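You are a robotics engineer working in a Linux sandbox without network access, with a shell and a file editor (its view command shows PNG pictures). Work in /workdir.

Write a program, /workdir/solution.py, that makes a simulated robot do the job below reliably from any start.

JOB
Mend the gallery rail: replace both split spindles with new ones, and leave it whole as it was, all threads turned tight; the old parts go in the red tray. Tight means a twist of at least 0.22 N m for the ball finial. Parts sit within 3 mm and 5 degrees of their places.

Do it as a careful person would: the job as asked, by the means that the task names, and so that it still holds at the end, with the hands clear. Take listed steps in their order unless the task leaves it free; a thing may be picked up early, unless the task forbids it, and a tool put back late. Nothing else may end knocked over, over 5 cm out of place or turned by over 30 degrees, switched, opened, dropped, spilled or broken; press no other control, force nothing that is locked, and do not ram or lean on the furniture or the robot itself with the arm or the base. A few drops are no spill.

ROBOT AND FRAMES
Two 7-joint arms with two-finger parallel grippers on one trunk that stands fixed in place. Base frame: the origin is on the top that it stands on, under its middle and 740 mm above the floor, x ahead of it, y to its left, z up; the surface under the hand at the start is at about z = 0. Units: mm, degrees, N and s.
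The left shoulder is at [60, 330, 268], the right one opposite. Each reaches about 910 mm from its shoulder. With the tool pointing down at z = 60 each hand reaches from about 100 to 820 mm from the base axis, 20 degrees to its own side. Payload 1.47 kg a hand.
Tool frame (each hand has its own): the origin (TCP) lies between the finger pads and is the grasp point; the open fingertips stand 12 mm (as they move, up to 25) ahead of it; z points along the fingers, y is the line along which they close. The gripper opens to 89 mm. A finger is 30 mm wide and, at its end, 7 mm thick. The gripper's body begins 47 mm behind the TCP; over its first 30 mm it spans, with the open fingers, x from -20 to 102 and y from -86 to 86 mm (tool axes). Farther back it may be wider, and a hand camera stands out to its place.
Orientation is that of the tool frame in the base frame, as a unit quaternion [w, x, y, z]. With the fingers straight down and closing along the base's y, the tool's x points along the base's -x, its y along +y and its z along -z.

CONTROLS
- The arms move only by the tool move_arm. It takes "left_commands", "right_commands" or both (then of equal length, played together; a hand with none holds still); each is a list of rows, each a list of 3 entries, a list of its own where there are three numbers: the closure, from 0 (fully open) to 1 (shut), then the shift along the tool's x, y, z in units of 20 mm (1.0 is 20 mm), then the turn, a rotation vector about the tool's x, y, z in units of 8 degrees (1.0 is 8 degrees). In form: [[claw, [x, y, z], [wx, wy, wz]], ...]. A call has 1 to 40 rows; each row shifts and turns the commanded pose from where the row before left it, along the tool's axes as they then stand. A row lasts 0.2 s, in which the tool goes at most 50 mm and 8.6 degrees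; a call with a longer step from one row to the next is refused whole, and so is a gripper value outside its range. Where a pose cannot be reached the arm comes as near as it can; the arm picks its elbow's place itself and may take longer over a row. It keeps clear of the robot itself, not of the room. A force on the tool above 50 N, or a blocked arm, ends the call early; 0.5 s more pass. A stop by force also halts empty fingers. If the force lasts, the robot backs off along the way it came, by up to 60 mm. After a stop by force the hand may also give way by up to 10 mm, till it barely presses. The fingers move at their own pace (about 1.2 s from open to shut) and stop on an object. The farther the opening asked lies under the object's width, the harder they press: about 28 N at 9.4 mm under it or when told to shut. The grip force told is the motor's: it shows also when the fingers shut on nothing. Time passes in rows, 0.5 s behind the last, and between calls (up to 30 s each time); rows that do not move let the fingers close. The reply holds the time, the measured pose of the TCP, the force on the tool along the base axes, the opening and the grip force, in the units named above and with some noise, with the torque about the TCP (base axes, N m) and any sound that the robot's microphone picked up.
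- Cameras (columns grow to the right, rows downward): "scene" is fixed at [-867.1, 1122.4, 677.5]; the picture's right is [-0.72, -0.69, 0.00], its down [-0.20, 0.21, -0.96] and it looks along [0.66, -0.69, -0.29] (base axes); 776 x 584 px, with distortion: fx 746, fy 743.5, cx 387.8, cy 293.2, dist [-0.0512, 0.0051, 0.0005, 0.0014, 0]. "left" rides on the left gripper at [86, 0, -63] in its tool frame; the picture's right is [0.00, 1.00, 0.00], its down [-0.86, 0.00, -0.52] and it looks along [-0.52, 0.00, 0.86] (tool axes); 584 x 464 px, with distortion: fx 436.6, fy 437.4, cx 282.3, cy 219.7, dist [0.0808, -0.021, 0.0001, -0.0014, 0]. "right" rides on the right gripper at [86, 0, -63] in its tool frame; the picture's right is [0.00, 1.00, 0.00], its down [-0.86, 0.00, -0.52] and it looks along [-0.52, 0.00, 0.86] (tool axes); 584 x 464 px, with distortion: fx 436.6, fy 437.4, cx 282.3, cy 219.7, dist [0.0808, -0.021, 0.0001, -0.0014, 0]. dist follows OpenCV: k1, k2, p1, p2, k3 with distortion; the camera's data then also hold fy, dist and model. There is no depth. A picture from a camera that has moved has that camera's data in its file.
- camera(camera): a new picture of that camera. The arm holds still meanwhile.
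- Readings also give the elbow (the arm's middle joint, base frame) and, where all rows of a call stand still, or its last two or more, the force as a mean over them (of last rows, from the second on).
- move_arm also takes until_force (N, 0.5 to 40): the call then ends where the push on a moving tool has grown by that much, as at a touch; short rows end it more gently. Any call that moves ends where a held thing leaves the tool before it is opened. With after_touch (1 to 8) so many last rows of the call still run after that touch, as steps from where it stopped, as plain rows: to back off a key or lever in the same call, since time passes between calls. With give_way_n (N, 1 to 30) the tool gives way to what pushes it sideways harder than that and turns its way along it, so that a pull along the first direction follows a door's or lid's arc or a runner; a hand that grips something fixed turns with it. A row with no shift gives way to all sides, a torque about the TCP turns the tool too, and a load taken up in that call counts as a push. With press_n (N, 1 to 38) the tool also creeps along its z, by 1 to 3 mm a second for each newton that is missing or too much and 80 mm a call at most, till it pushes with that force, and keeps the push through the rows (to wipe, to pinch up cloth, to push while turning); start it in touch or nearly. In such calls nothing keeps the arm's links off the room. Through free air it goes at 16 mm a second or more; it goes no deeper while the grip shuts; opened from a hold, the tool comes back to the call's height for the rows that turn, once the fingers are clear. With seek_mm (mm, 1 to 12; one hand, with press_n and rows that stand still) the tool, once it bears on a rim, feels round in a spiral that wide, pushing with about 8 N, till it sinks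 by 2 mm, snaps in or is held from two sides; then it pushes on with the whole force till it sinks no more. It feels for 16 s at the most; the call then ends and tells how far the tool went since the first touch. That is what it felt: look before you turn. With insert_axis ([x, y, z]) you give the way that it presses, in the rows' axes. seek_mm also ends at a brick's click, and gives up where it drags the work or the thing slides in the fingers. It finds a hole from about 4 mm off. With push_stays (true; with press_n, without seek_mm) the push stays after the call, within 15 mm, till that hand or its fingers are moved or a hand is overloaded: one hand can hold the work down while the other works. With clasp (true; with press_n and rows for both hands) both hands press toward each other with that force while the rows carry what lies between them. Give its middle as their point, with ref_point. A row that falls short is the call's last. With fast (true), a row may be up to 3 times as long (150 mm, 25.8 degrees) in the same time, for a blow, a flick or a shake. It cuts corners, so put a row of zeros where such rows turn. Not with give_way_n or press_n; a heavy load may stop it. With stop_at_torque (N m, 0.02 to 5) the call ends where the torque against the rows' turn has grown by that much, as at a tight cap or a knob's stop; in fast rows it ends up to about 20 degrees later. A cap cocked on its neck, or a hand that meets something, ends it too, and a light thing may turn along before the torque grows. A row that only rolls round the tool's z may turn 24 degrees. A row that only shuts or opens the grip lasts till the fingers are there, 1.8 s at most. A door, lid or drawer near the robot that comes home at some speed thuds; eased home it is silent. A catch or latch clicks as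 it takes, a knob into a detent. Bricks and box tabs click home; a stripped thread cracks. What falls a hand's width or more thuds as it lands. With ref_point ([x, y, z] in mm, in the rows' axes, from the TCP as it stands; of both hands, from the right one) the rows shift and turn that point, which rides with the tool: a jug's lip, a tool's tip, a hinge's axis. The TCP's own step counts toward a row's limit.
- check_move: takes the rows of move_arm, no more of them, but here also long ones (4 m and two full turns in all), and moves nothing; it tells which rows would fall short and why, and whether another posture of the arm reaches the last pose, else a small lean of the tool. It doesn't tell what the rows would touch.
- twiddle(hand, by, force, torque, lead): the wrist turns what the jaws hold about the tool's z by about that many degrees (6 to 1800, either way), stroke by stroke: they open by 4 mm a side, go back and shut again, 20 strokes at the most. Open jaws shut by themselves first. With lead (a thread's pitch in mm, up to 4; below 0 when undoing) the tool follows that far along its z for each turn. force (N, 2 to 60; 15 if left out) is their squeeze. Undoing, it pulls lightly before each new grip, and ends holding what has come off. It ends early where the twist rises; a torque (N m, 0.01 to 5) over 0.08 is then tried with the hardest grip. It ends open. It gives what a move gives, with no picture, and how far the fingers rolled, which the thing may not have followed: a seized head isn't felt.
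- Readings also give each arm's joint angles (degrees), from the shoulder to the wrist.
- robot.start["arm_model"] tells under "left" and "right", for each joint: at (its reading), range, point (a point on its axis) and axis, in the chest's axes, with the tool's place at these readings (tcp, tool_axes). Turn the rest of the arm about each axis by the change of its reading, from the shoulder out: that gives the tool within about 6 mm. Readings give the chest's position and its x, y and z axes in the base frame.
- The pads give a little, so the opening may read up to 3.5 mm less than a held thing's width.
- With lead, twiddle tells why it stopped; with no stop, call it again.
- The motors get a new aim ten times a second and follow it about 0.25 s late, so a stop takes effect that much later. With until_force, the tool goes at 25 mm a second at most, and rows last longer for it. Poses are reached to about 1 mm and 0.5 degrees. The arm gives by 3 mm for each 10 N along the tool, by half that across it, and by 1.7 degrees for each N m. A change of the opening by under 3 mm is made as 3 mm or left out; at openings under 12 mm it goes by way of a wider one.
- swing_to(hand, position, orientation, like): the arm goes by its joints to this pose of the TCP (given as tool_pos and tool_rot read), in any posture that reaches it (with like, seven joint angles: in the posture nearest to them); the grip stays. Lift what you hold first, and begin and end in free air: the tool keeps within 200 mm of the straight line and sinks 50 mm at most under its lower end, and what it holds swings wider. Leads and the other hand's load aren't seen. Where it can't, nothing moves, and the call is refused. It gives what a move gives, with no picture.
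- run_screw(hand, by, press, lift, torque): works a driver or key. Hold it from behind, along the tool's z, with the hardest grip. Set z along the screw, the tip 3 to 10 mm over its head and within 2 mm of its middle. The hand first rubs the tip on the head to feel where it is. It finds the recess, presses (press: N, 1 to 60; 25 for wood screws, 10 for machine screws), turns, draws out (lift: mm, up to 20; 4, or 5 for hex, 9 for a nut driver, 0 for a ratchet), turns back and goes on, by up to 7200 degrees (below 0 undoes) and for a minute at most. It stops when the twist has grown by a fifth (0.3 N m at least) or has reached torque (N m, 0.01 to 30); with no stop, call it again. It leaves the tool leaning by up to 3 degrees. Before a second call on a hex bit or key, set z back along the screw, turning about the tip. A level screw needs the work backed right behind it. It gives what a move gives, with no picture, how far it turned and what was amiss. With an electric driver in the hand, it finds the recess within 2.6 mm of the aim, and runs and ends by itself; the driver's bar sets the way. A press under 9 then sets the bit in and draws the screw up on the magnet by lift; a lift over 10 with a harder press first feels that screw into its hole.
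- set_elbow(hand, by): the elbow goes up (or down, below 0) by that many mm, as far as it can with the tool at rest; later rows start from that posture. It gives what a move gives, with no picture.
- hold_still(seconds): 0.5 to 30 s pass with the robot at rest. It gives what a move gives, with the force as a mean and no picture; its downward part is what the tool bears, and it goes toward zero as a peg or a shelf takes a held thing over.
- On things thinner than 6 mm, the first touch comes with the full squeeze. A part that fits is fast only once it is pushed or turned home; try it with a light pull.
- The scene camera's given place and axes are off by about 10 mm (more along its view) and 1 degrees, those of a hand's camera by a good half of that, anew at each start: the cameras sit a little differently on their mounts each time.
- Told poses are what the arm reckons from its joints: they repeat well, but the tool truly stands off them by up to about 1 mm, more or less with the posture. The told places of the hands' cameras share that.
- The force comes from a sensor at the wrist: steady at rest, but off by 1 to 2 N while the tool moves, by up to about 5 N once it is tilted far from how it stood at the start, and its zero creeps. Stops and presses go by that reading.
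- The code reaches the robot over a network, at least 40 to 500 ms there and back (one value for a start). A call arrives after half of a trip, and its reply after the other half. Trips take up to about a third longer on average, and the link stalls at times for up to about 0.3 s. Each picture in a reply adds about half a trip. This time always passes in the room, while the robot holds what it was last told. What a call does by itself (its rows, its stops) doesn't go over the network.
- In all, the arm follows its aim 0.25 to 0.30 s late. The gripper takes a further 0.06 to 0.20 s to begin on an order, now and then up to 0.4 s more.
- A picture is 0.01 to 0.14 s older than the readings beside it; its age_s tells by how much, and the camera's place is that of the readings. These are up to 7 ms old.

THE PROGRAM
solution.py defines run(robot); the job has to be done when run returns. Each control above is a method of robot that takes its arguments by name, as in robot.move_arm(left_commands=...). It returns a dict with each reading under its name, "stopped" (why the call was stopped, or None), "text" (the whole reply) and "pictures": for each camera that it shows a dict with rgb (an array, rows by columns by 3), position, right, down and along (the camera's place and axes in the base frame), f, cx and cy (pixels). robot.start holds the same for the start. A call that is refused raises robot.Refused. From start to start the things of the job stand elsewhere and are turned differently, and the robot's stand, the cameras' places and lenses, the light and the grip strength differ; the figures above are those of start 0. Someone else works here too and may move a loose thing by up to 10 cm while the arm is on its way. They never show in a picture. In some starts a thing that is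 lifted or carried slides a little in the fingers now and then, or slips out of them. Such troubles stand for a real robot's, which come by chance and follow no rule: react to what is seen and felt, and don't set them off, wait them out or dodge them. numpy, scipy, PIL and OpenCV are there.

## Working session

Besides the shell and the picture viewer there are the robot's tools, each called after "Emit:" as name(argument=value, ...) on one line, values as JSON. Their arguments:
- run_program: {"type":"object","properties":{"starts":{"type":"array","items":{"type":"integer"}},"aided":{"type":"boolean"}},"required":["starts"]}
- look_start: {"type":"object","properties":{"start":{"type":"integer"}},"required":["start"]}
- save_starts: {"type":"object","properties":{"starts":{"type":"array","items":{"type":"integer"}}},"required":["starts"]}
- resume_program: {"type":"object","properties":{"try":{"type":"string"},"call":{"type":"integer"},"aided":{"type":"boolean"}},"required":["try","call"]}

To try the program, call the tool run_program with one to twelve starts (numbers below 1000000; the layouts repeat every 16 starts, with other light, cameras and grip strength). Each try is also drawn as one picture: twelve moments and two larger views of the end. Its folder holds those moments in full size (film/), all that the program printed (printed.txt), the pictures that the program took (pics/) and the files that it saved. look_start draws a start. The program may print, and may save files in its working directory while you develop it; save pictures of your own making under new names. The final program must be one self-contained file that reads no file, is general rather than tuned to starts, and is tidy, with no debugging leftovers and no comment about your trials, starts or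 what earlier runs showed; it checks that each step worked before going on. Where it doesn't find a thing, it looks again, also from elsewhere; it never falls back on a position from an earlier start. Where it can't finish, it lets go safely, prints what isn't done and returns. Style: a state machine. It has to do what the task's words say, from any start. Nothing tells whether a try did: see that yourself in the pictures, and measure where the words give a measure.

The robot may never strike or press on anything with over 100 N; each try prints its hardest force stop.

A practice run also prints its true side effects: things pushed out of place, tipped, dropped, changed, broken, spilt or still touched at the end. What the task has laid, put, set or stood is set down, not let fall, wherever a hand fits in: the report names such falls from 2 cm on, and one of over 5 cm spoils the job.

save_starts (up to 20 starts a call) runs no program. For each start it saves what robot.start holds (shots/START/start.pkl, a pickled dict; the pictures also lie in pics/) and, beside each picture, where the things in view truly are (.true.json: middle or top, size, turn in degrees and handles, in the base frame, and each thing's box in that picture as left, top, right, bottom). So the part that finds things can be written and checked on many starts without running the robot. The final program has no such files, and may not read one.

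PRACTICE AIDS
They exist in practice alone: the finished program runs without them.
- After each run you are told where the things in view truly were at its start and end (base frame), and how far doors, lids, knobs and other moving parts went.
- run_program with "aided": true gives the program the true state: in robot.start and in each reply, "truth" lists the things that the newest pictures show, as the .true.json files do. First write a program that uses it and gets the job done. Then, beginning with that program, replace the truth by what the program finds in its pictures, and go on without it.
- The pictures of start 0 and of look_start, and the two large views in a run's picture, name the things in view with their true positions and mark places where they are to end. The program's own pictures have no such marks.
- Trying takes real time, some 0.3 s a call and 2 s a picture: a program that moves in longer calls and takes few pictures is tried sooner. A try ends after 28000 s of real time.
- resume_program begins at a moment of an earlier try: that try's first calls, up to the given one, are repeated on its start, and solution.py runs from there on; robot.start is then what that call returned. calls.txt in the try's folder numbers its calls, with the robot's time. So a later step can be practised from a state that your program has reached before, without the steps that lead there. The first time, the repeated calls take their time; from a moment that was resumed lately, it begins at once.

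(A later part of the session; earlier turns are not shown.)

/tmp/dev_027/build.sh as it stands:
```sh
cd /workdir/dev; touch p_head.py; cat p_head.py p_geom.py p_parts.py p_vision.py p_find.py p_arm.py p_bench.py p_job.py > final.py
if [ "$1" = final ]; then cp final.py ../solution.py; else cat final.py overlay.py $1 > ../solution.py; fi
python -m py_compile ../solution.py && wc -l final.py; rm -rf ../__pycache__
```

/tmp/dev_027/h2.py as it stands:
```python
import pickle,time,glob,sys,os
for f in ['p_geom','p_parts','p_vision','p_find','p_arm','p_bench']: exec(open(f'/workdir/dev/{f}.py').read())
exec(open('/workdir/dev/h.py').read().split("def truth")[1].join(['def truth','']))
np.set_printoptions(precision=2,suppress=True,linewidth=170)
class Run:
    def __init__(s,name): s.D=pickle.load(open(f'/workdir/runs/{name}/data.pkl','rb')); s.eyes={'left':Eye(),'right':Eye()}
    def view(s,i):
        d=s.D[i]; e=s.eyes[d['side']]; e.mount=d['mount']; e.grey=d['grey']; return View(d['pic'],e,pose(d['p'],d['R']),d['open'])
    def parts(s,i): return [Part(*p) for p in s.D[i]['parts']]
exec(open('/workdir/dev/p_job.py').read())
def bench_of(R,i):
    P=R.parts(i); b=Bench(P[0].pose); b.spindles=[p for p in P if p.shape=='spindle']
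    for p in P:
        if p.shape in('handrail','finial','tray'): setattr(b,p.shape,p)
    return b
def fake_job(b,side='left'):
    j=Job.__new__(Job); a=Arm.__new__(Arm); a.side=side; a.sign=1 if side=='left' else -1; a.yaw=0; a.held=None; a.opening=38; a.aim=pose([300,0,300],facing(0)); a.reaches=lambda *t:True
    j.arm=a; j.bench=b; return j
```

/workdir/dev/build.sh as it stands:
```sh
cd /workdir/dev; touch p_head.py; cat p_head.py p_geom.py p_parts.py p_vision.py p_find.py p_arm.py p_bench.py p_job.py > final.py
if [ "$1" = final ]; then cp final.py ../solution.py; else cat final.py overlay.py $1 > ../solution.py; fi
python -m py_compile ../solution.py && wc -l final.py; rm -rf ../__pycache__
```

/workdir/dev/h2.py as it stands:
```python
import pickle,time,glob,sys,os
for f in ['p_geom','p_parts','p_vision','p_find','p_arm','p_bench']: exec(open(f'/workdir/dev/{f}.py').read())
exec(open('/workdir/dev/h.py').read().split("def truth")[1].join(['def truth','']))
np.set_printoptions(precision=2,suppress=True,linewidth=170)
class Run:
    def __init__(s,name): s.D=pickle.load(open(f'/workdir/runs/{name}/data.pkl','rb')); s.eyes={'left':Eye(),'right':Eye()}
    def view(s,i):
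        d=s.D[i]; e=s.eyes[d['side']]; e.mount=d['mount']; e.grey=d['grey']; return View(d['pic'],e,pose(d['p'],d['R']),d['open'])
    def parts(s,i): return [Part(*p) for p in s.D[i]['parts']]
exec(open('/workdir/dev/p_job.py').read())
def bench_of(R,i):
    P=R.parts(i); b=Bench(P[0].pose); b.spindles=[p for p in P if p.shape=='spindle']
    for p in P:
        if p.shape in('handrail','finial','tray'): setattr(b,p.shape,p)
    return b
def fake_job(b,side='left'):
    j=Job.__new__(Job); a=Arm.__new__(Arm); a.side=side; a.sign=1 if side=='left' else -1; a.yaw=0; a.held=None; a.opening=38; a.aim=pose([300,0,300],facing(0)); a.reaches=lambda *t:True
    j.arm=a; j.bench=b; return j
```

```bash
cd /workdir && sed -n 1,360p dev/p_job.py
```

```text
# ---------------------------------------------------------------- the job

State = Enum('State', 'SURVEY CHOOSE GRASP UNSCREW LIFT PARK DISCARD SEAT_SPINDLE SEAT_HANDRAIL START_FINIAL TIGHTEN '
                      'SEARCH MAKE_ROOM TURN_OVER BACK_OFF FINISH')

THREAD_PITCH = 1.25
TIGHT = 0.35
FIRM_PULL = 4.5  # less than the rail weighs, more than any one part
MOST_STEPS, MOST_REPEATS = 250, 7
HANDOVER = np.array([420, 0, 460])
NEAR_SPOTS, OUTER_SPOTS = [(130, 100), (300, 320), (300, 40)], [(520, 120), (480, 420)]

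# Grips on turned parts, best first: the angle from the fingers to the part's foot (toward the camera),
# the height on the part that is gripped, and where that lies in the tool frame.
STANDING_GRIPS = [(20, 90, (0, 0, 0)), (40, 92, (0, 0, 6)), (55, 92, (0, 0, 8)), (0, 90, (0, 0, 0))]
LYING_GRIPS = [(60, 94, (-6, 0, 18)), (75, 94, (-3, 0, 16)), (90, 94, (0, 0, 15)), (-90, 94, (0, 0, 15)),
               (90, 43, (0, 0, 14)), (-90, 43, (0, 0, 14)), (-60, 94, (6, 0, 18)), (120, 94, (6, 0, 18)),
               (60, 43, (-6, 0, 17)), (120, 43, (6, 0, 17)), (90, 12, (0, 0, 14)), (-90, 12, (0, 0, 14)),
               (120, 14, (6, 0, 17))]
MOST_RISE = {'spindle': 4.5, 'finial': 8, 'handrail': 17}  # how far a grip may stand above its best height
GRIPS = {
    ('spindle', 'new'): STANDING_GRIPS + LYING_GRIPS,
    ('spindle', 'split'): [(55, 90, (0, 0, 3)), *LYING_GRIPS[:3], (30, 90, (0, 0, 3)), *LYING_GRIPS[3:]],
    ('finial', 'new'): [(0, 28.5, (0, 0, -1.5)), (-62, 28.5, (3, 0, 12)), (90, 28.5, (0, 0, 9)),
                        (-90, 28.5, (0, 0, 9))],
}
# Fingers as a rake: the opening, how far the TCP stays behind the part, and the tool's yaw from the stroke.
RAKES = list(product([0], (17, 12, 7), (90, -90, 0, 180))) + [(52, -23, 90), (52, -23, -90)]


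def grip_angle(hold):
    return np.degrees(np.arctan2(-hold[0, 2], -hold[2, 2]))


class Job:
    """The states of the repair. Each does one step, checks it, and returns the next state."""

    def __init__(self, robot):
        self.robot, self.arms = robot, [Arm(robot, 'left'), Arm(robot, 'right')]
        self.arm = self.fitter = self.clearer = self.arms[0]
        self.bench = self.part = self.errand = self.gauged = None
        self.tight, self.surveys, self.failed = False, 0, []

    # ------------------------------------------------------------ moving about

    def arm_near(self, place):
        return self.arms[int(place[1] < 0)]

    def other(self, arm):
        return self.arms[arm is self.arms[0]]

    def use(self, arm):
        """Gives the bench over to one arm."""
        if arm is not self.arm:
            self.travel(self.arm.resting)
            self.arm = arm

    def swept(self):
        """Points of the hand and its load, in the tool frame."""
        arm = self.arm
        return np.vstack([hand_points(arm.opening)] + ([apply(arm.hold, arm.held.corners)] if arm.held else []))

    def travel(self, target):
        """Goes up, over and down to the target, no higher than what lies between asks."""
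        arm, points, heights = self.arm, self.swept(), self.bench.relief(14, self.arm.held)
        path = arm.path(target, 15)
        floors = np.array([where[2, 3] + 18 - headroom(apply(where, points), heights) for where in path])
        if floors.max() > arm.aim[2, 3]:
            arm.go(raised(arm.aim, floors.max()))
        if floors.max() > target[2, 3]:
            past = min(np.flatnonzero(floors > target[2, 3])[-1] + 1, len(path) - 1)
            arm.go(raised(path[past], floors.max()))
        arm.reach(target)

    def viewpoint(self, point, yaw, slant, distance):
        """A pose for looking at a point, farther off if the hand has no room or cannot get there; or None."""
        arm, heights, points = self.arm, self.bench.relief(14, self.arm.held), self.swept()
        for farther in range(0, 240, 40):
            target = arm.viewpoint(point, yaw, slant, distance + farther)
            if headroom(apply(target, points), heights) > 15 and not arm.strain(target):
                if arm.reaches(raised(arm.aim, target[2, 3]), target):
                    return target
        return None

    def look_from(self, point, ways, distance, most=1):
        """Pictures of a point from the first of the ways, each a yaw and a slant, that the arm can take."""
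        views = []
        for yaw, slant in ways:
            target = self.viewpoint(point, yaw, slant, distance) if len(views) < most else None
            if target is not None:
                self.travel(target)
                views.append(self.arm.look())
        if len(views) < min(most, 2):
            raise OutOfSight(f'the {self.arm.side} camera does not get a view of {point.round()}')
        return views

    def look_at(self, point, yaw, slant, distance):
        return self.look_from(point, [(yaw, slant), (yaw, 0.7 * slant), (self.bench.front, 20)], distance)[0]

    def overview(self, spots, attempt):
        """Pictures of these spots on both halves of the table, from high up; each attempt looks from another side."""
        views = []
        for arm in self.arms:
            for x, y in spots:
                target = arm.viewpoint(np.array([x, y * arm.sign, 0]), (0, -70, 35)[attempt % 3] * arm.sign, 15, 480)
                if arm.reaches(target):
                    arm.reach(target)
                    views.append(arm.look())
            arm.unwind()
        return views

    def find_near(self, place, shape, tint):
        """Looks at a place from three sides and returns the parts of that kind that are there."""
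        bench, ways = self.bench, ((60, 28), (0, 40), (-60, 28), (0, 10), (120, 20), (-120, 20))
        views = self.look_from(place, [(bench.front + yaw, slant) for yaw, slant in ways], 320, most=3)
        seats = [bench.seat(shape, slot) for slot in (bench.empty_slots() if shape == 'spindle' else [0])]
        return locate(views, shape, tint, place, bench.scene, seats)

    def find_tray(self, views):
        for patch in patches(views, 'red', 38, [self.arm.held] * bool(self.arm.held), least=3000):
            where, size = flat_pose(patch)
            if np.all(np.abs(size - [140, 195]) < 35):
                self.bench.tray = Part('tray', 'red', where)
                fit(views, [self.bench.tray], (12, 12, 0, 0, 0, 4), self.bench.scene, (32, 24, 16, 10, 6, 3))
                return
        raise Trouble('the red tray is not to be seen')

    # ------------------------------------------------------------ looking things over

    def survey(self):
        for arm in self.arms:
            arm.unwind()
        self.bench, views = None, self.overview(NEAR_SPOTS, self.surveys)
        all_round = views + self.overview(OUTER_SPOTS, 0)
        self.surveys += 1
        frames = [where for where, size in map(flat_pose, patches(all_round, 'dark', 125)) if abs(size[1] - 385) < 40]
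        if not frames:
            raise Trouble('the rail is not to be seen')
        bench = self.bench = Bench(frames[0])
        self.find_tray(views)
        bench.chart_ground(all_round)
        self.clearer = self.arm_near(bench.tray.place)
        self.fitter = self.other(self.clearer)
        for arm in (self.clearer, self.fitter):
            self.use(arm)
            self.calibrate([view for view in views if view.eye is arm.eye])
        for patch in patches(views, 'new', 50, bench.scene, least=150)[:3]:
            if len(bench.spindles) < len(SLOTS) + 2:
                bench.spindles += self.find_near(patch.mean(axis=0), 'spindle', 'new')
        tints = [part.tint for part in bench.spindles]
        if tints.count('split') != 2 or tints.count('new') < len(SLOTS):
            raise Trouble(f'{tints.count("split")} split and {tints.count("new")} sound spindles are to be seen')
        self.find_tray(views)
        bench.chart_ground(all_round)
        return State.CHOOSE

    def calibrate(self, far):
        """Learns from the rail how the camera sits on the hand, where the rail is, and which spindles are split."""
        arm, bench = self.arm, self.bench
        middle, back = bench.base.place + 70 * Z, -arm.sign
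        views = [self.look_at(middle, bench.front, 50, 290)]
        for yaw in (0, 90 * back):
            self.travel(pose(bench.finial.place + 90 * Z, facing(bench.front + yaw)))
            views.append(arm.look())
        views += [self.look_at(middle, bench.front + 180 * back, 22, 340), far[-1]]
        options = dict(spread=(10, 10, 0, 0, 0, 3), mount_spread=(4, 4, 9, 0.6, 0.6, 0.6))
        bench.fit_rail(views, reaches=(48, 32, 22, 14, 9, 5), **options)
        if not bench.spindles:
            for slot in SLOTS:
                kinds = [Part('spindle', tint, bench.seat('spindle', slot)) for tint in ('new', 'split')]
                bench.spindles.append(max(kinds, key=lambda part: cover(views[:1], part, bench.scene)))
        if bench.fit_rail(views, reaches=(8, 5, 3, 2, 2), **options) < 0.6:
            raise Trouble(f'the {arm.side} camera does not make out the rail')

    def examine(self):
        """Looks the rail over from the front and notes where each part on it stands."""
        bench = self.bench
        views = [self.look_at(apply(bench.base.pose, [0, 40 * side, 75]), bench.front + 15 * side, 48, 320)
                 for side in (1, -1)]
        mounted = [part for part in bench.loose if bench.seated(part)]
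        bench.fit_rail(views)
        for part in mounted:
            if not bench.measure(views, part, (0, 0, 3, 1, 0, 1) if part is bench.handrail else (0, 0, 3, 0, 0, 0)):
                bench.lose(part)
            elif bench.seated(part):
                part.pose = bench.seat(part.shape, bench.slot_of(part))

    def next_errand(self):
        """The part to take next and what to do with it, or None when all is done."""
        bench = self.bench
        old, empty = bench.old_parts_left(), bench.empty_slots()
        if old or empty or not bench.seated(bench.handrail):
            for part in [bench.finial] + [bench.handrail] * bool(empty):
                if not bench.off_rail(part):
                    return part, State.PARK
            if old:
                return min(old, key=bench.seated), State.DISCARD
            if empty:
                spares = [part for part in bench.spindles if part.tint == 'new' and not bench.seated(part)]
                return min(spares, key=lambda part: length(part.place - bench.base.place)), State.SEAT_SPINDLE
            return bench.handrail, State.SEAT_HANDRAIL
        return None if self.tight and bench.seated(bench.finial) else (bench.finial, State.START_FINIAL)

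    def choose(self):
        """Checks the rail after the last step and picks the next one."""
        self.examine()
        if self.bench.lost:
            return State.SEARCH
        if not self.next_errand():
            return State.FINISH
        self.part, self.errand = self.next_errand()
        arm = self.clearer if self.errand is State.DISCARD else self.fitter
        if arm is not self.arm:
            self.use(arm)
            self.examine()
        return State.SEARCH if self.bench.lost else State.GRASP

    def search(self):
        """Finds a part that has fallen or was moved, and checks that the others are where they were."""
        bench, part = self.bench, self.bench.lost[0]
        self.arm.held = None
        self.arm.grip(max(self.arm.opening, WIDTHS[part.shape] + 4))
        self.robot.hold_still(seconds=2)
        for attempt in range(3):
            self.travel(self.arm.resting)
            self.arm.grip(89)
            views = self.overview(NEAR_SPOTS + OUTER_SPOTS, attempt)
            for other in bench.loose:
                if not bench.seated(other) and cover(views, other, bench.scene) < 0.4:
                    bench.lose(other)
            bench.chart_ground(views)
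            for place in sightings(views, part.tint, bench.scene, bench.ground < 80)[:3]:
                self.use(self.arm_near(place - bench.base.place))
                with suppress(OutOfSight):
                    for found in self.find_near(place, part.shape, part.tint):
                        part.pose = found.pose
                        if part is bench.handrail:
                            centre_on_ends(views, part, bench.scene)
                            reverse = part.pose[:3, 1] @ bench.base.pose[:3, 1] < 0
                            part.pose = part.pose @ pose(axes=turn(180 * reverse * Z))
                        bench.lost.remove(part)
                        bench.chart_ground(views)
                        return State.CHOOSE
        raise Trouble(f'the {part.shape} is not to be found')

    # ------------------------------------------------------------ taking

    def grips(self, part):
        """Tool poses that grip the part, best first."""
        arm, front, frame = self.arm, self.bench.front, part.pose
        if part.shape == 'handrail':
            holds = [(along, pose([along, 0, 15], turn(roll * X) @ turn(spin * Z)) @ pose(-10 * Z))
                     for roll, along, spin in product((180, 0, 90, -90), range(0, 60, 7), (90, -90))]
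            front -= 90 * arm.sign
        else:
            frame = pose(part.place, axes_along(frame[:3, 2], facing(front)[:, 0] if lean(frame) < 5 else Z))
            holds = [(100 * rank, pose(at, turn((180 + angle) * Y)) @ pose(-height * Z, turn(spin * Z)))
                     for rank, (angle, height, at) in enumerate(GRIPS[part.shape, part.tint])
                     for spin in range(0, 360, 15)]
        rated = [(cost + abs(arm.yaw_for(tool) - front) / 2 + 150 * abs(tool[2, 1]), tool)
                 for cost, tool in ((cost, frame @ inverse(hold)) for cost, hold in holds)
                 if lean(tool @ pose(axes=DOWN)) < 62 and abs(tool[2, 1]) < 0.45]
        return [tool for _, tool in sorted(rated, key=lambda entry: entry[0])]

    def has_failed(self, tool, turned=0.2):
        """Whether a pose like this one has been tried in vain since a part was last taken."""
        return any(length(tool[:3, 3] - other[:3, 3]) < 8 and length(tool[:3, :3] - other[:3, :3]) < turned
                   for other in self.failed)

    def gets_to(self, *tools):
        """Whether the arm reaches the poses, coming from above."""
        return self.arm.reaches(raised(self.arm.aim, 300), raised(tools[0], 300), *tools)

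    def plan_grip(self, part):
        """The best pose and opening for which the hand has room and which the arm reaches; or None."""
        heights, seated = self.bench.relief(0, part), self.bench.seated(part)
        for grip in self.grips(part):
            options = []
            for slack, aside in ((20, 0), (10, 0), (10, 2.5), (10, -2.5)):
                tool, opening = grip @ pose(aside * Y), part.width(grip) + slack
                stages = [(opening + 2, 60), (opening + 2, 25), (opening + 2, 0), (part.width(grip) + 2, 0)]
                room = min(headroom(apply(tool, hand_points(gape) - back * Z), heights) for gape, back in stages)
                rise = 0 if seated else max(1 - room, 0)
                options.append((rise + len(options) / 2, rise, shifted(tool, rise * Z), opening))
            _, rise, tool, opening = min(options, key=lambda option: option[0])
            if rise < MOST_RISE[part.shape] and not self.has_failed(tool) and self.gets_to(tool @ pose(-60 * Z), tool):
                return tool, opening
        return None

    def close_in(self, part, tool):
        """Measures the part from close by and shuts the fingers on it."""
        arm = self.arm
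        arm.grip(part.width(tool) + 20)
        views = [self.look_at(tool[:3, 3], arm.yaw_for(tool), 15, 220)]
        self.travel(tool @ pose(-60 * Z))
        if not self.bench.measure(views + [arm.look()], part):
            raise Dropped(f'the {part.shape} is not where it was')
        plan = self.plan_grip(part)
        if plan is None:
            raise Trouble(f'there is no room for the fingers at the {part.shape}')
        tool, opening = plan
        if length(tool[:3, :3] - arm.aim[:3, :3]) > 0.2 or length(apply(tool, -60 * Z) - arm.aim[:3, 3]) > 20:
            self.travel(tool @ pose(-60 * Z))
        arm.grip(opening)
        arm.ease(tool @ pose(-45 * Z))
        if arm.go(tool, 4, until_force=8) and length(arm.tool[:3, 3] - tool[:3, 3]) > 4:
            raise Trouble(f'something is in the way of the {part.shape}')
        arm.take(part)

    def grasp(self):
        arm, bench, part = self.arm, self.bench, self.part
        plan = self.plan_grip(part)
        if plan is None:
            return State.MAKE_ROOM
        try:
            self.close_in(part, plan[0])
        except Trouble:
            self.failed.append(plan[0])
            raise
        self.failed.clear()
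        self.gauged = self.gauge(arm.look(), arm.hold)
        if part is bench.finial and bench.on_stud(part):
            return State.TIGHTEN if self.errand is State.START_FINIAL else State.UNSCREW
        return State.LIFT

    def rakes(self, part):
        """Ways to push a lying part into the open, best first: opening, pose with a fingertip behind it, stroke."""
        around, with_part = self.bench.relief(2, part), self.bench.relief(0)
        corners, rated = apply(part.pose, part.corners) - part.middle, []
        for rank, shift in enumerate(self.bench.ways_out(part)[:12]):
            way, across = np.array([shift, np.cross(Z, shift)]) / length(shift)
            met = corners[np.abs(corners @ across) < 17]
            for (opening, gap, yaw), slant, tilt in product(RAKES, (0, 15, 30), (0, 20, -20)):
                axes = turn(slant * across + tilt * way) @ facing(heading(way) + yaw)
                tool = pose(part.middle + (np.min(met @ way) - gap) * way, axes) @ pose(-fingertips(opening) * Z)
                hand, stroke = apply(tool, hand_points(opening)), shift + max(gap - 7, 0) * way
                swept = hand + np.linspace(0, 1, 7)[:, None, None] * stroke
                rise = 1 - min(headroom(swept.reshape(-1, 3), around), headroom(hand, with_part))
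                tip = hand[(hand - part.middle) @ way < 0, 2].min() + rise
                if tip < part.middle[2] + met[:, 2].max() - 2:
                    rated.append((rank + tip / 2 + abs(tilt) / 10, opening, shifted(tool, rise * Z), stroke))
        rated.sort(key=lambda entry: entry[0])
        return [(opening, tool, stroke) for _, opening, tool, stroke in rated if not self.has_failed(tool, np.inf)]

    def rake(self, part):
        """Pushes a lying part into the open. Returns whether the arm had a way to."""
        arm = self.arm
        for opening, tool, stroke in self.rakes(part)[:100]:
            if self.gets_to(tool):
                self.failed.append(tool)
                arm.grip(opening)
                self.travel(shifted(tool, 40 * Z))
                arm.feel(-40 * Z, 3)
                arm.feel(stroke, 12)
                arm.go(shifted(arm.aim, 50 * Z), 15)
                return True
        return False
```

```bash
cd /workdir && sed -n 361,700p dev/p_job.py; cat dev/g14.py
```

```text
    def make_room(self):
        """Deals with a part that the hand cannot grip as it lies: moves a neighbour away, or has the other hand
        fetch it, or rakes it into the open. A split spindle that is in the tray stays there."""
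        bench, part = self.bench, self.part
        if part.tint == 'split' and bench.in_tray(part):
            bench.laid.append(part)
            return State.CHOOSE
        for other in {bench.finial, bench.handrail} - {part}:
            gap = cdist(*(apply(one.pose, one.corners)[:, :2] for one in (part, other))).min()
            if gap < 24 and part.middle[2] < SEATS['handrail'] and self.plan_grip(other):
                self.part, self.errand = other, State.PARK
                return State.GRASP
        if not bench.seated(part):
            self.use(self.other(self.arm))
            if self.plan_grip(part):
                self.errand = State.PARK
                return State.GRASP
        nearer = self.arm_near(part.middle - bench.base.place)
        for arm in (nearer, self.other(nearer)) if part.middle[2] < 45 else ():
            self.use(arm)
            if self.rake(part):
                raise Dropped(f'the {part.shape} had to be raked into the open')
        self.failed.clear()
        raise Trouble(f'neither hand can get at the {part.shape}')

    def gauge(self, view, hold, slides=(0,)):
        """How the picture shows the held part to lie in the hand, and how well it bears that out."""
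        part, tried = self.arm.held, []
        for slide in slides:
            part.pose = shifted(view.tool @ hold, -slide * Z)
            support = fit([view], [part], (3, 0.7, 3, 0.7, 4, 0.7), (), (20, 12, 7, 4, 2, 2), view.tool)
            if part.shape == 'handrail' and not self.bench.on_stud(part):
                centre_on_hole(view, part)
            tried.append((support, inverse(view.tool) @ part.pose))
        part.pose = view.tool @ self.arm.hold
        return max(tried, key=lambda entry: entry[0])

    def check_hold(self):
        """Looks at the held part and allows for any slide in the fingers. Returns the picture."""
        arm, (support, seen) = self.arm, self.gauged
        view = arm.look()
        now = self.gauge(view, seen)
        if now[0] < 0.8 * support:
            now = self.gauge(view, seen, (0, 6, 12, 18, 24))
        corners = arm.held.corners
        if now[0] > 0.5 * support and length(apply(now[1], corners) - apply(seen, corners), axis=1).max() > 2.5:
            arm.hold, self.gauged = now[1] @ inverse(seen) @ arm.hold, now
            arm.held.pose = arm.tool @ arm.hold
        return view

    def unscrew(self):
        arm = self.arm
        self.tight = False
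        for _ in range(6):
            if 'come off' in arm.twiddle(by=-1800, lead=-THREAD_PITCH):
                return State.LIFT
        raise Trouble('the finial does not come off')

    def lift(self):
        """Draws the part off its seat, and goes on with the errand if the grip suits it."""
        arm, bench, part = self.arm, self.bench, self.part
        slotted = part.shape == 'spindle' and bench.seated(part)
        way = part.pose[:3, 2] if lean(part.pose) < 30 else Z
        if arm.feel(way * (42 if part is bench.handrail else 26), 15, step=5):
            raise Trouble(f'the {part.shape} is stuck')
        if slotted:
            arm.ease(shifted(arm.aim, 75 * bench.base.pose[:3, 0] + 8 * Z))
        if part is bench.handrail and arm.hold[2, 2] > -0.5:
            return State.TURN_OVER
        angle = grip_angle(arm.hold)
        suits = {State.DISCARD: 15 < abs(angle) < 125,
                 State.SEAT_SPINDLE: -5 < angle < 65 and length(arm.hold[:3, 3]) > 80,
                 State.SEAT_HANDRAIL: abs(arm.hold[0, 3]) < 35 and arm.hold[2, 3] < 31,
                 State.START_FINIAL: abs(angle) < 5}
        return self.errand if suits.get(self.errand) else State.PARK

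    def turn_over(self):
        """Passes a handrail that lay on its side or back to the other hand, which takes it from its top."""
        giver, taker = self.arm, self.other(self.arm)
        self.travel(pose(HANDOVER, facing(0)))
        self.check_hold()
        sideways = turn(90 * giver.sign * X)
        offers = [pose(HANDOVER, sideways @ turn(spin * Z)) @ inverse(giver.hold) for spin in (90, -90)]
        offer = max(offers, key=lambda tool: tool[0, 0] - 3 * tool[2, 2])
        along = offer[0, 3] - HANDOVER[0]
        along += 65 if along < 10 else -65
        tool = pose(HANDOVER + [along, 25 * taker.sign, 0], sideways @ facing(0))
        try:
            giver.reach(offer)
            taker.grip(59)
            taker.reach(tool @ pose(-120 * Z))
            taker.ease(tool)
            taker.take(giver.held)
            self.arm = taker
        finally:
            idle = self.other(self.arm)
            idle.let_go()
            idle.go(idle.aim @ pose(-120 * Z), 15)
            idle.go(idle.resting)
            idle.unwind()
        taker.reach(pose(HANDOVER, facing(0)))
        self.gauged = self.gauge(taker.look(), taker.hold)
        return State.PARK

    # ------------------------------------------------------------ setting down

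    def holding(self, place, yaw, tip=0):
        """The tool pose, at this yaw, that puts the held part's origin at a place, tipped away from its foot's side."""
        hold, level = self.arm.hold, facing(yaw)
        own = hold[:3, :3] @ (np.round(-hold[2, :3]) if self.arm.held is self.bench.handrail else Z)
        axis = np.cos(np.radians(tip)) * Z - np.sin(np.radians(tip)) * level[:, 0]
        axes = Rotation.align_vectors([axis, level[:, 1]], [own, Y], [np.inf, 1])[0].as_matrix()
        return pose(place - axes @ hold[:3, 3], axes)

    def laying(self, middle, yaw, tip):
        """The same with the part's middle over a place, and part or fingers just touching there."""
        tool = self.holding(np.zeros(3), yaw, tip)
        centre = apply(tool @ self.arm.hold @ inverse(self.arm.held.pose), self.arm.held.middle)
        return shifted(tool, middle - [*centre[:2], apply(tool, self.swept())[:, 2].min()])

    def put_down(self, tool, hover):
        """Lowers the part from `hover` mm over the pose until it rests, lets go of it, and backs off."""
        arm, part = self.arm, self.arm.held
        arm.ease(shifted(tool, hover * Z))
        if not arm.feel(-(hover + 18) * Z, 3):
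            raise Trouble(f'nothing bears the {part.shape}')
        arm.let_go()
        arm.go(shifted(arm.aim, 50 * Z), 15)

    def parking(self):
        """A tool pose that sets the held part on a free piece of table: upright if the grip allows, else lying."""
        arm, bench, part = self.arm, self.bench, self.arm.held
        angle, heights, side = grip_angle(arm.hold), bench.relief(25, part), self.fitter.sign
        if part is bench.handrail:
            wanted, tip = [190, 40 * side, 0], 0
            yaws = np.sign(arm.hold[0, 1]) * np.array([90, -90])
        elif part is bench.finial and abs(angle) < 68:
            wanted, tip = [320, 260 * side, 0], 0
            yaws = arm.sign * np.array([0] if abs(angle) < 30 else [-180, -135, -90])
        else:
            wanted, tip = [280, 100 * side, 0], 85 * np.sign(angle)
            yaws = arm.sign * np.sign(angle) * np.array([-90, -45])
        shifts = grid(np.arange(-80, 101, 10), np.arange(-240, 241, 10), [0]).reshape(-1, 3)
        for yaw in yaws:
            first = self.laying(apply(bench.base.pose, wanted), bench.front + yaw, tip)
            points = apply(first, self.swept())
            costs = [length(shift) + 3 * max(-shift[0], 0) + 9 * arm.strain(shifted(first, shift)) for shift in shifts]
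            room = (shift for shift in shifts[np.argsort(costs)] if headroom(points + shift, heights) > -0.5)
            for shift in islice(room, 1):
                tool = shifted(first, shift)
                if arm.reaches(raised(arm.aim, 200), raised(tool, 200), tool):
                    return tool
        raise Trouble(f'there is no free place for the {part.shape}')

    def park(self):
        arm, bench, part = self.arm, self.bench, self.arm.held
        self.travel(shifted(self.parking(), 30 * Z))
        self.check_hold()
        self.put_down(self.parking(), 12)
        part.pose = shifted(part.pose, -part.lowest * Z)
        if not bench.measure([arm.look()], part, (4, 4, 0.5, 3, 3, 4)):
            raise Dropped(f'the {part.shape} did not stay where it was put')
        if self.errand is State.SEARCH:
            bench.lose(part)
        return State.CHOOSE

    def tray_lane(self):
        """A tool pose that lays the held spindle along the tray, on the side where the other one is not."""
        arm, bench, tray = self.arm, self.bench, self.bench.tray
        others = [part.middle for part in bench.spindles if part is not arm.held and bench.in_tray(part)]
        shunned = others[0] if others else bench.base.place
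        lane = max(apply(tray.pose, [[22, 0, 4], [-22, 0, 4]]), key=lambda place: length(place - shunned))
        inward = wrap(heading(tray.pose[:, 1]), -140 * arm.sign, 180)
        for yaw in inward + arm.sign * np.array([0, 12, 180, 168, 192]):
            tool = self.laying(lane, yaw, 78 * np.sign(grip_angle(arm.hold)))
            if arm.reaches(raised(arm.aim, 200), raised(tool, 200), tool):
                return tool
        raise Trouble('the tray is out of reach')

    def discard(self):
        arm, bench, part = self.arm, self.bench, self.arm.held
        self.travel(shifted(self.tray_lane(), 110 * Z))
        view = self.check_hold()
        fit([view], [bench.tray], (5, 5, 0, 0, 0, 3), bench.scene)
        if patches([view], 'red', 20, bench.scene, least=300) or cover([view], bench.tray, bench.scene) < 0.6:
            self.find_tray([self.look_at(bench.tray.place + side * Y, bench.front, 15, 450) for side in (70, -70)])
            self.travel(shifted(self.tray_lane(), 110 * Z))
            self.check_hold()
        tool = self.tray_lane()
        arm.reach(shifted(tool, 70 * Z))
        self.put_down(tool, 36)
        bench.laid.append(part)
        middle, axis = part.middle * [1, 1, 0] + 15 * Z, part.pose[:3, 2] * [1, 1, 0]
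        part.pose = pose(middle, axes_along(axis, Z)) @ pose(-56.5 * Z)
        view = self.look_at(middle, arm.yaw, 15, 280)
        fit([view], [part], (8, 8, 0, 0, 0, 8), bench.scene, (24, 14, 9, 5, 3), pose(middle))
        if cover([view], part, bench.scene) < 0.6:
            raise Dropped('the split spindle is not where it was laid')
        return State.CHOOSE

    def lower_into(self, place, yaw, hover, force):
        """Lowers the held part from `hover` mm over its seat until it bears. Returns the gap that is left."""
        arm = self.arm
        arm.ease(self.holding(place + hover * Z, yaw))
        arm.feel(-(hover + 8) * Z, force, step=1.5)
        self.check_hold()
        return arm.held.place[2] - place[2]

    def seat_part(self, slot, yaw, hover):
        """Lets the held part down onto its tenon or tenons, feeling for them if it does not go home at once."""
        arm, bench, part = self.arm, self.bench, self.arm.held
        for attempt in range(4):
            place = bench.seat(part.shape, slot)[:3, 3]
            arm.ease(self.holding(place + (hover + 15) * Z, yaw))
            view = self.check_hold()
            if part.shape == 'spindle':
                face = bench.base.pose @ pose([0, slot, BASE_TOP])
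                hole = find_hole(view, face, (5, 5))
                place = place if hole is None else place + face[:3, :3] @ hole
            gap = self.lower_into(place, yaw, hover, 7)
            if gap > 2 and (attempt or gap < 8):
                arm.press(10, **({'seek_mm': 4} if attempt else {}))
                gap = part.place[2] - place[2]
            if gap < 2:
                arm.let_go()
                part.pose = bench.seat(part.shape, slot)
                arm.go(shifted(arm.aim, 60 * Z), 15)
                return State.CHOOSE
            arm.go(shifted(arm.aim, (hover + 15 - gap) * Z), 10)
        raise Trouble(f'the {part.shape} does not go home')

    def seat_spindle(self):
        bench = self.bench
        slot = min(bench.empty_slots(), key=lambda slot: length(bench.seat('spindle', slot)[:3, 3] - self.part.place))
        self.travel(self.holding(apply(bench.seat('spindle', slot), [75, 0, 31]), bench.front))
        self.check_hold()
        return self.seat_part(slot, bench.front, 16)

    def seat_handrail(self):
        yaw = self.bench.front + 90 * np.sign(self.arm.hold[0, 1])
        self.travel(self.holding(self.bench.seat('handrail')[:3, 3] + 50 * Z, yaw))
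        return self.seat_part(0, yaw, 35)

    def start_finial(self):
        """Sets the finial on the stud and turns it until a light pull shows that the thread has caught."""
        arm, bench = self.arm, self.bench
        yaw = bench.front + 60
        self.travel(self.holding(bench.seat('finial')[:3, 3] + 30 * Z, yaw))
        for attempt in range(3):
            place = bench.seat('finial')[:3, 3]
            arm.reach(self.holding(place + 30 * Z, yaw))
            self.check_hold()
            if lean(arm.hold @ pose(axes=DOWN)) > 4 or length(arm.hold[:2, 3]) > 3.5:
                return State.PARK
            axis = pose(place - facing(yaw) @ arm.hold[:3, 3], facing(yaw))
            arm.ease(shifted(axis, 16 * Z))
            unloaded = arm.force[2]
            arm.feel(-20 * Z, 3, step=1)
            if attempt:
                arm.press(6, seek_mm=4)
            arm.press(5, roll=135)
            if arm.feel(6 * Z, FIRM_PULL, step=1) or arm.force[2] < unloaded - FIRM_PULL:
                arm.feel(-3 * Z, 3, step=1)
                return State.TIGHTEN
            arm.go(shifted(arm.aim, 15 * Z), 5)
        raise Trouble('the finial does not catch its thread')

    def tighten(self):
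        arm = self.arm
        arm.let_go()
        for _ in range(6):
            arm.go(raised(arm.aim, SEATS['finial'] + 36))
            if 'rose to the torque' in arm.twiddle(by=1800, lead=THREAD_PITCH, torque=TIGHT):
                self.tight = True
                break
        arm.grip(60)
        arm.go(shifted(arm.aim, 60 * Z), 15)
        self.bench.finial.pose = self.bench.seat('finial')
        if not self.tight:
            raise Trouble('the finial does not come tight')
        return State.CHOOSE

    # ------------------------------------------------------------ trouble, and the end

    def back_off(self):
        """Gets clear after a step that went wrong; what is in the hand is then set down and measured anew."""
        arm = self.arm
        if not self.bench or not self.part:
            return State.SURVEY
        if arm.held and arm.feel(45 * Z, FIRM_PULL, step=5):
            arm.let_go()
        if arm.held:
            self.errand = State.SEARCH
            return State.PARK
        arm.grip(max(arm.opening, self.part.width(arm.tool) + 10))
        arm.go(shifted(arm.aim, 60 * Z), 15)
        arm.unwind()
        return State.SEARCH if self.bench.lost else State.CHOOSE

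    def finish(self):
        """Lets go of anything held where it is borne, takes the hands clear, and tells what is left undone."""
        with suppress(Trouble, self.robot.Refused):
            if self.arm.held and self.back_off() is State.PARK:
                self.park()
        for arm in (self.arm, *self.arms):
            with suppress(Trouble, self.robot.Refused):
                if arm.held:
                    arm.feel(-arm.aim[2, 3] * Z, 3, step=5)
                    arm.let_go()
            with suppress(Trouble, self.robot.Refused):
                arm.go(raised(arm.aim, 400))
                arm.go(arm.resting)
        print(self.report())

    def report(self):
        bench = self.bench
        if not bench or not self.part:
            return 'Not done: the rail, the spares and the tray were not all found; nothing was touched.'
        faults = {'a split spindle is not in the tray': bench.old_parts_left(),
                  'a sound spindle is missing from the rail': bench.empty_slots(),
                  'the handrail is not on': not bench.seated(bench.handrail),
                  'the finial is not on and tight': not (self.tight and bench.seated(bench.finial))}
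        undone = [what for what, so in faults.items() if so]
        return f'Not done: {"; ".join(undone)}.' if undone else 'The rail is mended.'


def run(robot):
    job, state, setbacks = Job(robot), State.SURVEY, Counter()
    for _ in range(MOST_STEPS):
        if state is State.FINISH or max(setbacks.values(), default=0) > MOST_REPEATS:
            break
        try:
            state = getattr(job, state.name.lower())()
        except (Trouble, robot.Refused) as trouble:
            print(f'{state.name}: {trouble}')
            setbacks[state, job.part] += 1
            if isinstance(trouble, Dropped):
                job.bench.lose(job.part)
            state = State.SEARCH if isinstance(trouble, Dropped) else State.BACK_OFF
    job.finish()
exec(open('/workdir/dev/h2.py').read())
R=Run('027_start97'); b=bench_of(R,59); b.chart_ground([R.view(k) for k in range(46,56)])
for x in (63,64,66,68,70,73,77,82):
  for yaw in (0,3):
    b.handrail.pose=b.base.pose@pose([x+yaw*3.3,40,0],turn(yaw*Z)); p=b.handrail
    j=fake_job(b); j.failed=[]; g=j.plan_grip(p); s=f'{x} {yaw}: '
    if g: s+=f"grip {apply(inverse(b.base.pose),g[0][:3,3]).round(1)} o{g[1]:.0f}"
    else:
        r=j.rakes(p); s+=f"rakes {len(r)} "+(f"tcp {apply(inverse(b.base.pose),r[0][1][:3,3]).round()} lean {lean(r[0][1]@pose(axes=DOWN)):.0f} stroke {r[0][2][:2].round()} o{r[0][0]}" if r else '')
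    print(s)
# split in the tray
t=b.tray; sp=[p for p in b.spindles if p.tint=='split'][0]; b.handrail.pose=b.base.pose@pose([190,40,0])
for x,y,a in ((0,0,0),(22,0,0),(40,10,0),(50,0,0),(20,20,40),(0,70,90),(0,40,90),(30,-30,150)):
    ax=t.pose[:3,:3]@turn(a*Z)@Y
    sp.pose=pose(apply(t.pose,[x,y,15]),axes_along(ax,Z))@pose(-56.5*Z)
    j=fake_job(b,'right'); j.failed=[]; g=j.plan_grip(sp)
    print(x,y,a, g and f"grip {apply(inverse(t.pose),g[0][:3,3]).round()} ang {grip_angle(inverse(g[0])@sp.pose):.0f} o{g[1]:.0f}")
```

```bash
cd /workdir && sh dev/build.sh final && cp solution.py dev/good_030.py && cat dev/overlay.py | head -70; cat dev/sum.py
```

```text
1544 final.py


# ======== DEV OVERLAY (not in the final program)
import pickle as _pk, traceback as _tb, time as _tm
np.set_printoptions(precision=1, suppress=True, linewidth=200)
_LOG = open('log.txt', 'w'); _DATA = []; _T = {}; _NOW = [0]; _SEEN = []
def _log(*a): print(f'[{_NOW[0]:.0f}]', *a, file=_LOG, flush=True)
def _six(T): return np.r_[T[:3, 3], turn_vector(T[:3, :3])]
def _truth(r):
    out = []
    for t in r.get('truth', []):
        if 'centre' not in t or 'tilt' not in t or t['name'] == 'rail leaflet': continue
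        if not any(n == t['name'] and np.abs(np.array(c) - t['centre']).max() < 2 and abs(tl - t['tilt']) < 2 for n, c, tl in _SEEN[-40:]):
            _SEEN.append((t['name'], t['centre'], t['tilt'])); out.append(f"{t['name'][:6]}{[int(v) for v in t['centre']]} y{int(t['yaw'])} t{t['tilt']}")
    if 'truth' in r: _T['now'] = r['truth']
    if out and _NOW[0]: _log('   TRUE', *out)
def _cmp(part):
    names = {'finial': 'ball finial', 'handrail': 'handrail', 'spindle': 'turned spindle' if part.tint == 'new' else 'split spindle'}
    T = [t for t in _T.get('now', []) if t['name'] == names.get(part.shape)]
    s = f'{part.shape}/{part.tint} mid={part.middle} lean={lean(part.pose):.1f}'
    if T:
        t = min(T, key=lambda t: length(part.middle - t['centre'])); s += f" ERR={part.middle - t['centre']} t{t['tilt']}"
    return s
class _Spy:
    def __init__(s, robot): s._r = robot; s.start = robot.start; s.Refused = robot.Refused; _truth(robot.start)
    def __getattr__(s, name):
        def call(**k):
            r = getattr(s._r, name)(**k); _NOW[0] = r.get('t', _NOW[0])
            side = k.get('hand') or k.get('camera') or ('left' if 'left_commands' in k else 'right')
            o = {a: b for a, b in k.items() if 'commands' not in a and a not in ('hand', 'like', 'orientation', 'position', 'insert_axis')}
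            if name == 'check_move':
                if 'short' in r['text']: _log('   check', r['text'][:200])
            elif name == 'camera': _DATA.append(dict(tag=_T.get('state'), side=side, pic=r['pictures'][side], truth=r.get('truth'), t=_NOW[0]))
            elif name != 'hold_still':
                w, x, y, z = r[side + '_tool_rot']; R = Rotation.from_quat([x, y, z, w]).as_matrix(); yaw = wrap(bearing(R))
                snd = [l for l in r['text'].split('\n') if 'sound' in l or 'hear' in l]
                _log('  ', name[:4], side[0], np.array(r[side + '_tool_pos']), f'yaw {yaw:.0f} pitch {-turn_vector(facing(yaw).T @ R)[1]:.0f}', 'F', np.array(r[side + '_force']), 'o', r[side + '_opening'], 'q4,7', *np.round(r[side + '_joint angles'])[[3, 6]], o or '', (r['stopped'] or '')[:90], *snd)
            _truth(r); return r
        return call
def _wrap(cls, name, after):
    f = getattr(cls, name)
    def g(s, *a, **k):
        r = f(s, *a, **k); after(s, r, *a); return r
    setattr(cls, name, g)
def _looked(arm, view): _DATA[-1].update(p=arm.tool[:3, 3], R=arm.tool[:3, :3], open=None if arm.held else arm.opening, mount=arm.eye.mount, grey=arm.eye.grey, parts=[(p.shape, p.tint, p.pose.copy()) for p in _T['job'].bench.scene] if _T['job'].bench else []); _log('   look', len(_DATA) - 1)
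_wrap(Arm, 'look', _looked)
_wrap(Bench, 'fit_rail', lambda s, r, views, *a: _log(f' rail {r:.2f}', _six(s.base.pose), 'mount', _six(views[0].eye.mount)))
_wrap(Bench, 'measure', lambda s, r, views, part, *a: (not r or not s.seated(part) or _T['state'] != 'CHOOSE' or part.shape != 'spindle') and _log(' measure', r, _cmp(part), 'cover %.2f' % cover(views, part, s.scene)))
_wrap(Job, 'check_hold', lambda s, r: _log(' hold', _six(s.arm.hold)[:3], 'angle %.1f' % grip_angle(s.arm.hold), _cmp(s.arm.held)))
_wrap(Job, 'gauge', lambda s, r, *a: _log(' gauge %.2f' % r[0], r[1][:3, 3], 'angle %.1f' % grip_angle(r[1])))
_wrap(Job, 'find_near', lambda s, r, *a: _log(' found', a[0], [_cmp(p) for p in r]))
_wrap(Job, 'find_tray', lambda s, r, *a: _log(' tray', _six(s.bench.tray.pose)))
_wrap(Job, 'lower_into', lambda s, r, *a: _log(' gap %.1f' % r, 'aimed', a[0]))
for _s in State:
    def _mk(f, n):
        def g(s):
            _T['state'] = n; _T['job'] = s; _log('STATE', n, s.part and (s.part.shape, s.part.tint), s.errand)
            try: return f(s)
            except Exception as e: _log('TROUBLE', repr(e)); raise
        return g
    setattr(Job, _s.name.lower(), _mk(getattr(Job, _s.name.lower()), _s.name))
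_run = run
def run(robot):
    t0 = _tm.process_time()
    try: _run(_Spy(robot))
    except Exception: _log(_tb.format_exc()); raise
    finally: _log('cpu %.0f' % (_tm.process_time() - t0)); _pk.dump(_DATA, open('data.pkl', 'wb'))
import sys,glob,re
for d in sorted(glob.glob(f'/workdir/runs/{sys.argv[1]}*')):
    print('==',d.split('/')[-1]); seen=False; last=None
    for l in open(d+'/log.txt'):
        l=l.rstrip()
        if 'TROUBLE' in l: seen=True
        if seen and re.search('TROUBLE|found|measure False|STATE MAKE|Error|STATE PARK',l):
            l=re.sub(r'\s+',' ',l).replace('TROUBLE ','').replace('Trouble','').replace('Dropped','D').replace('State.','')
            print('  ',l[:150])
```

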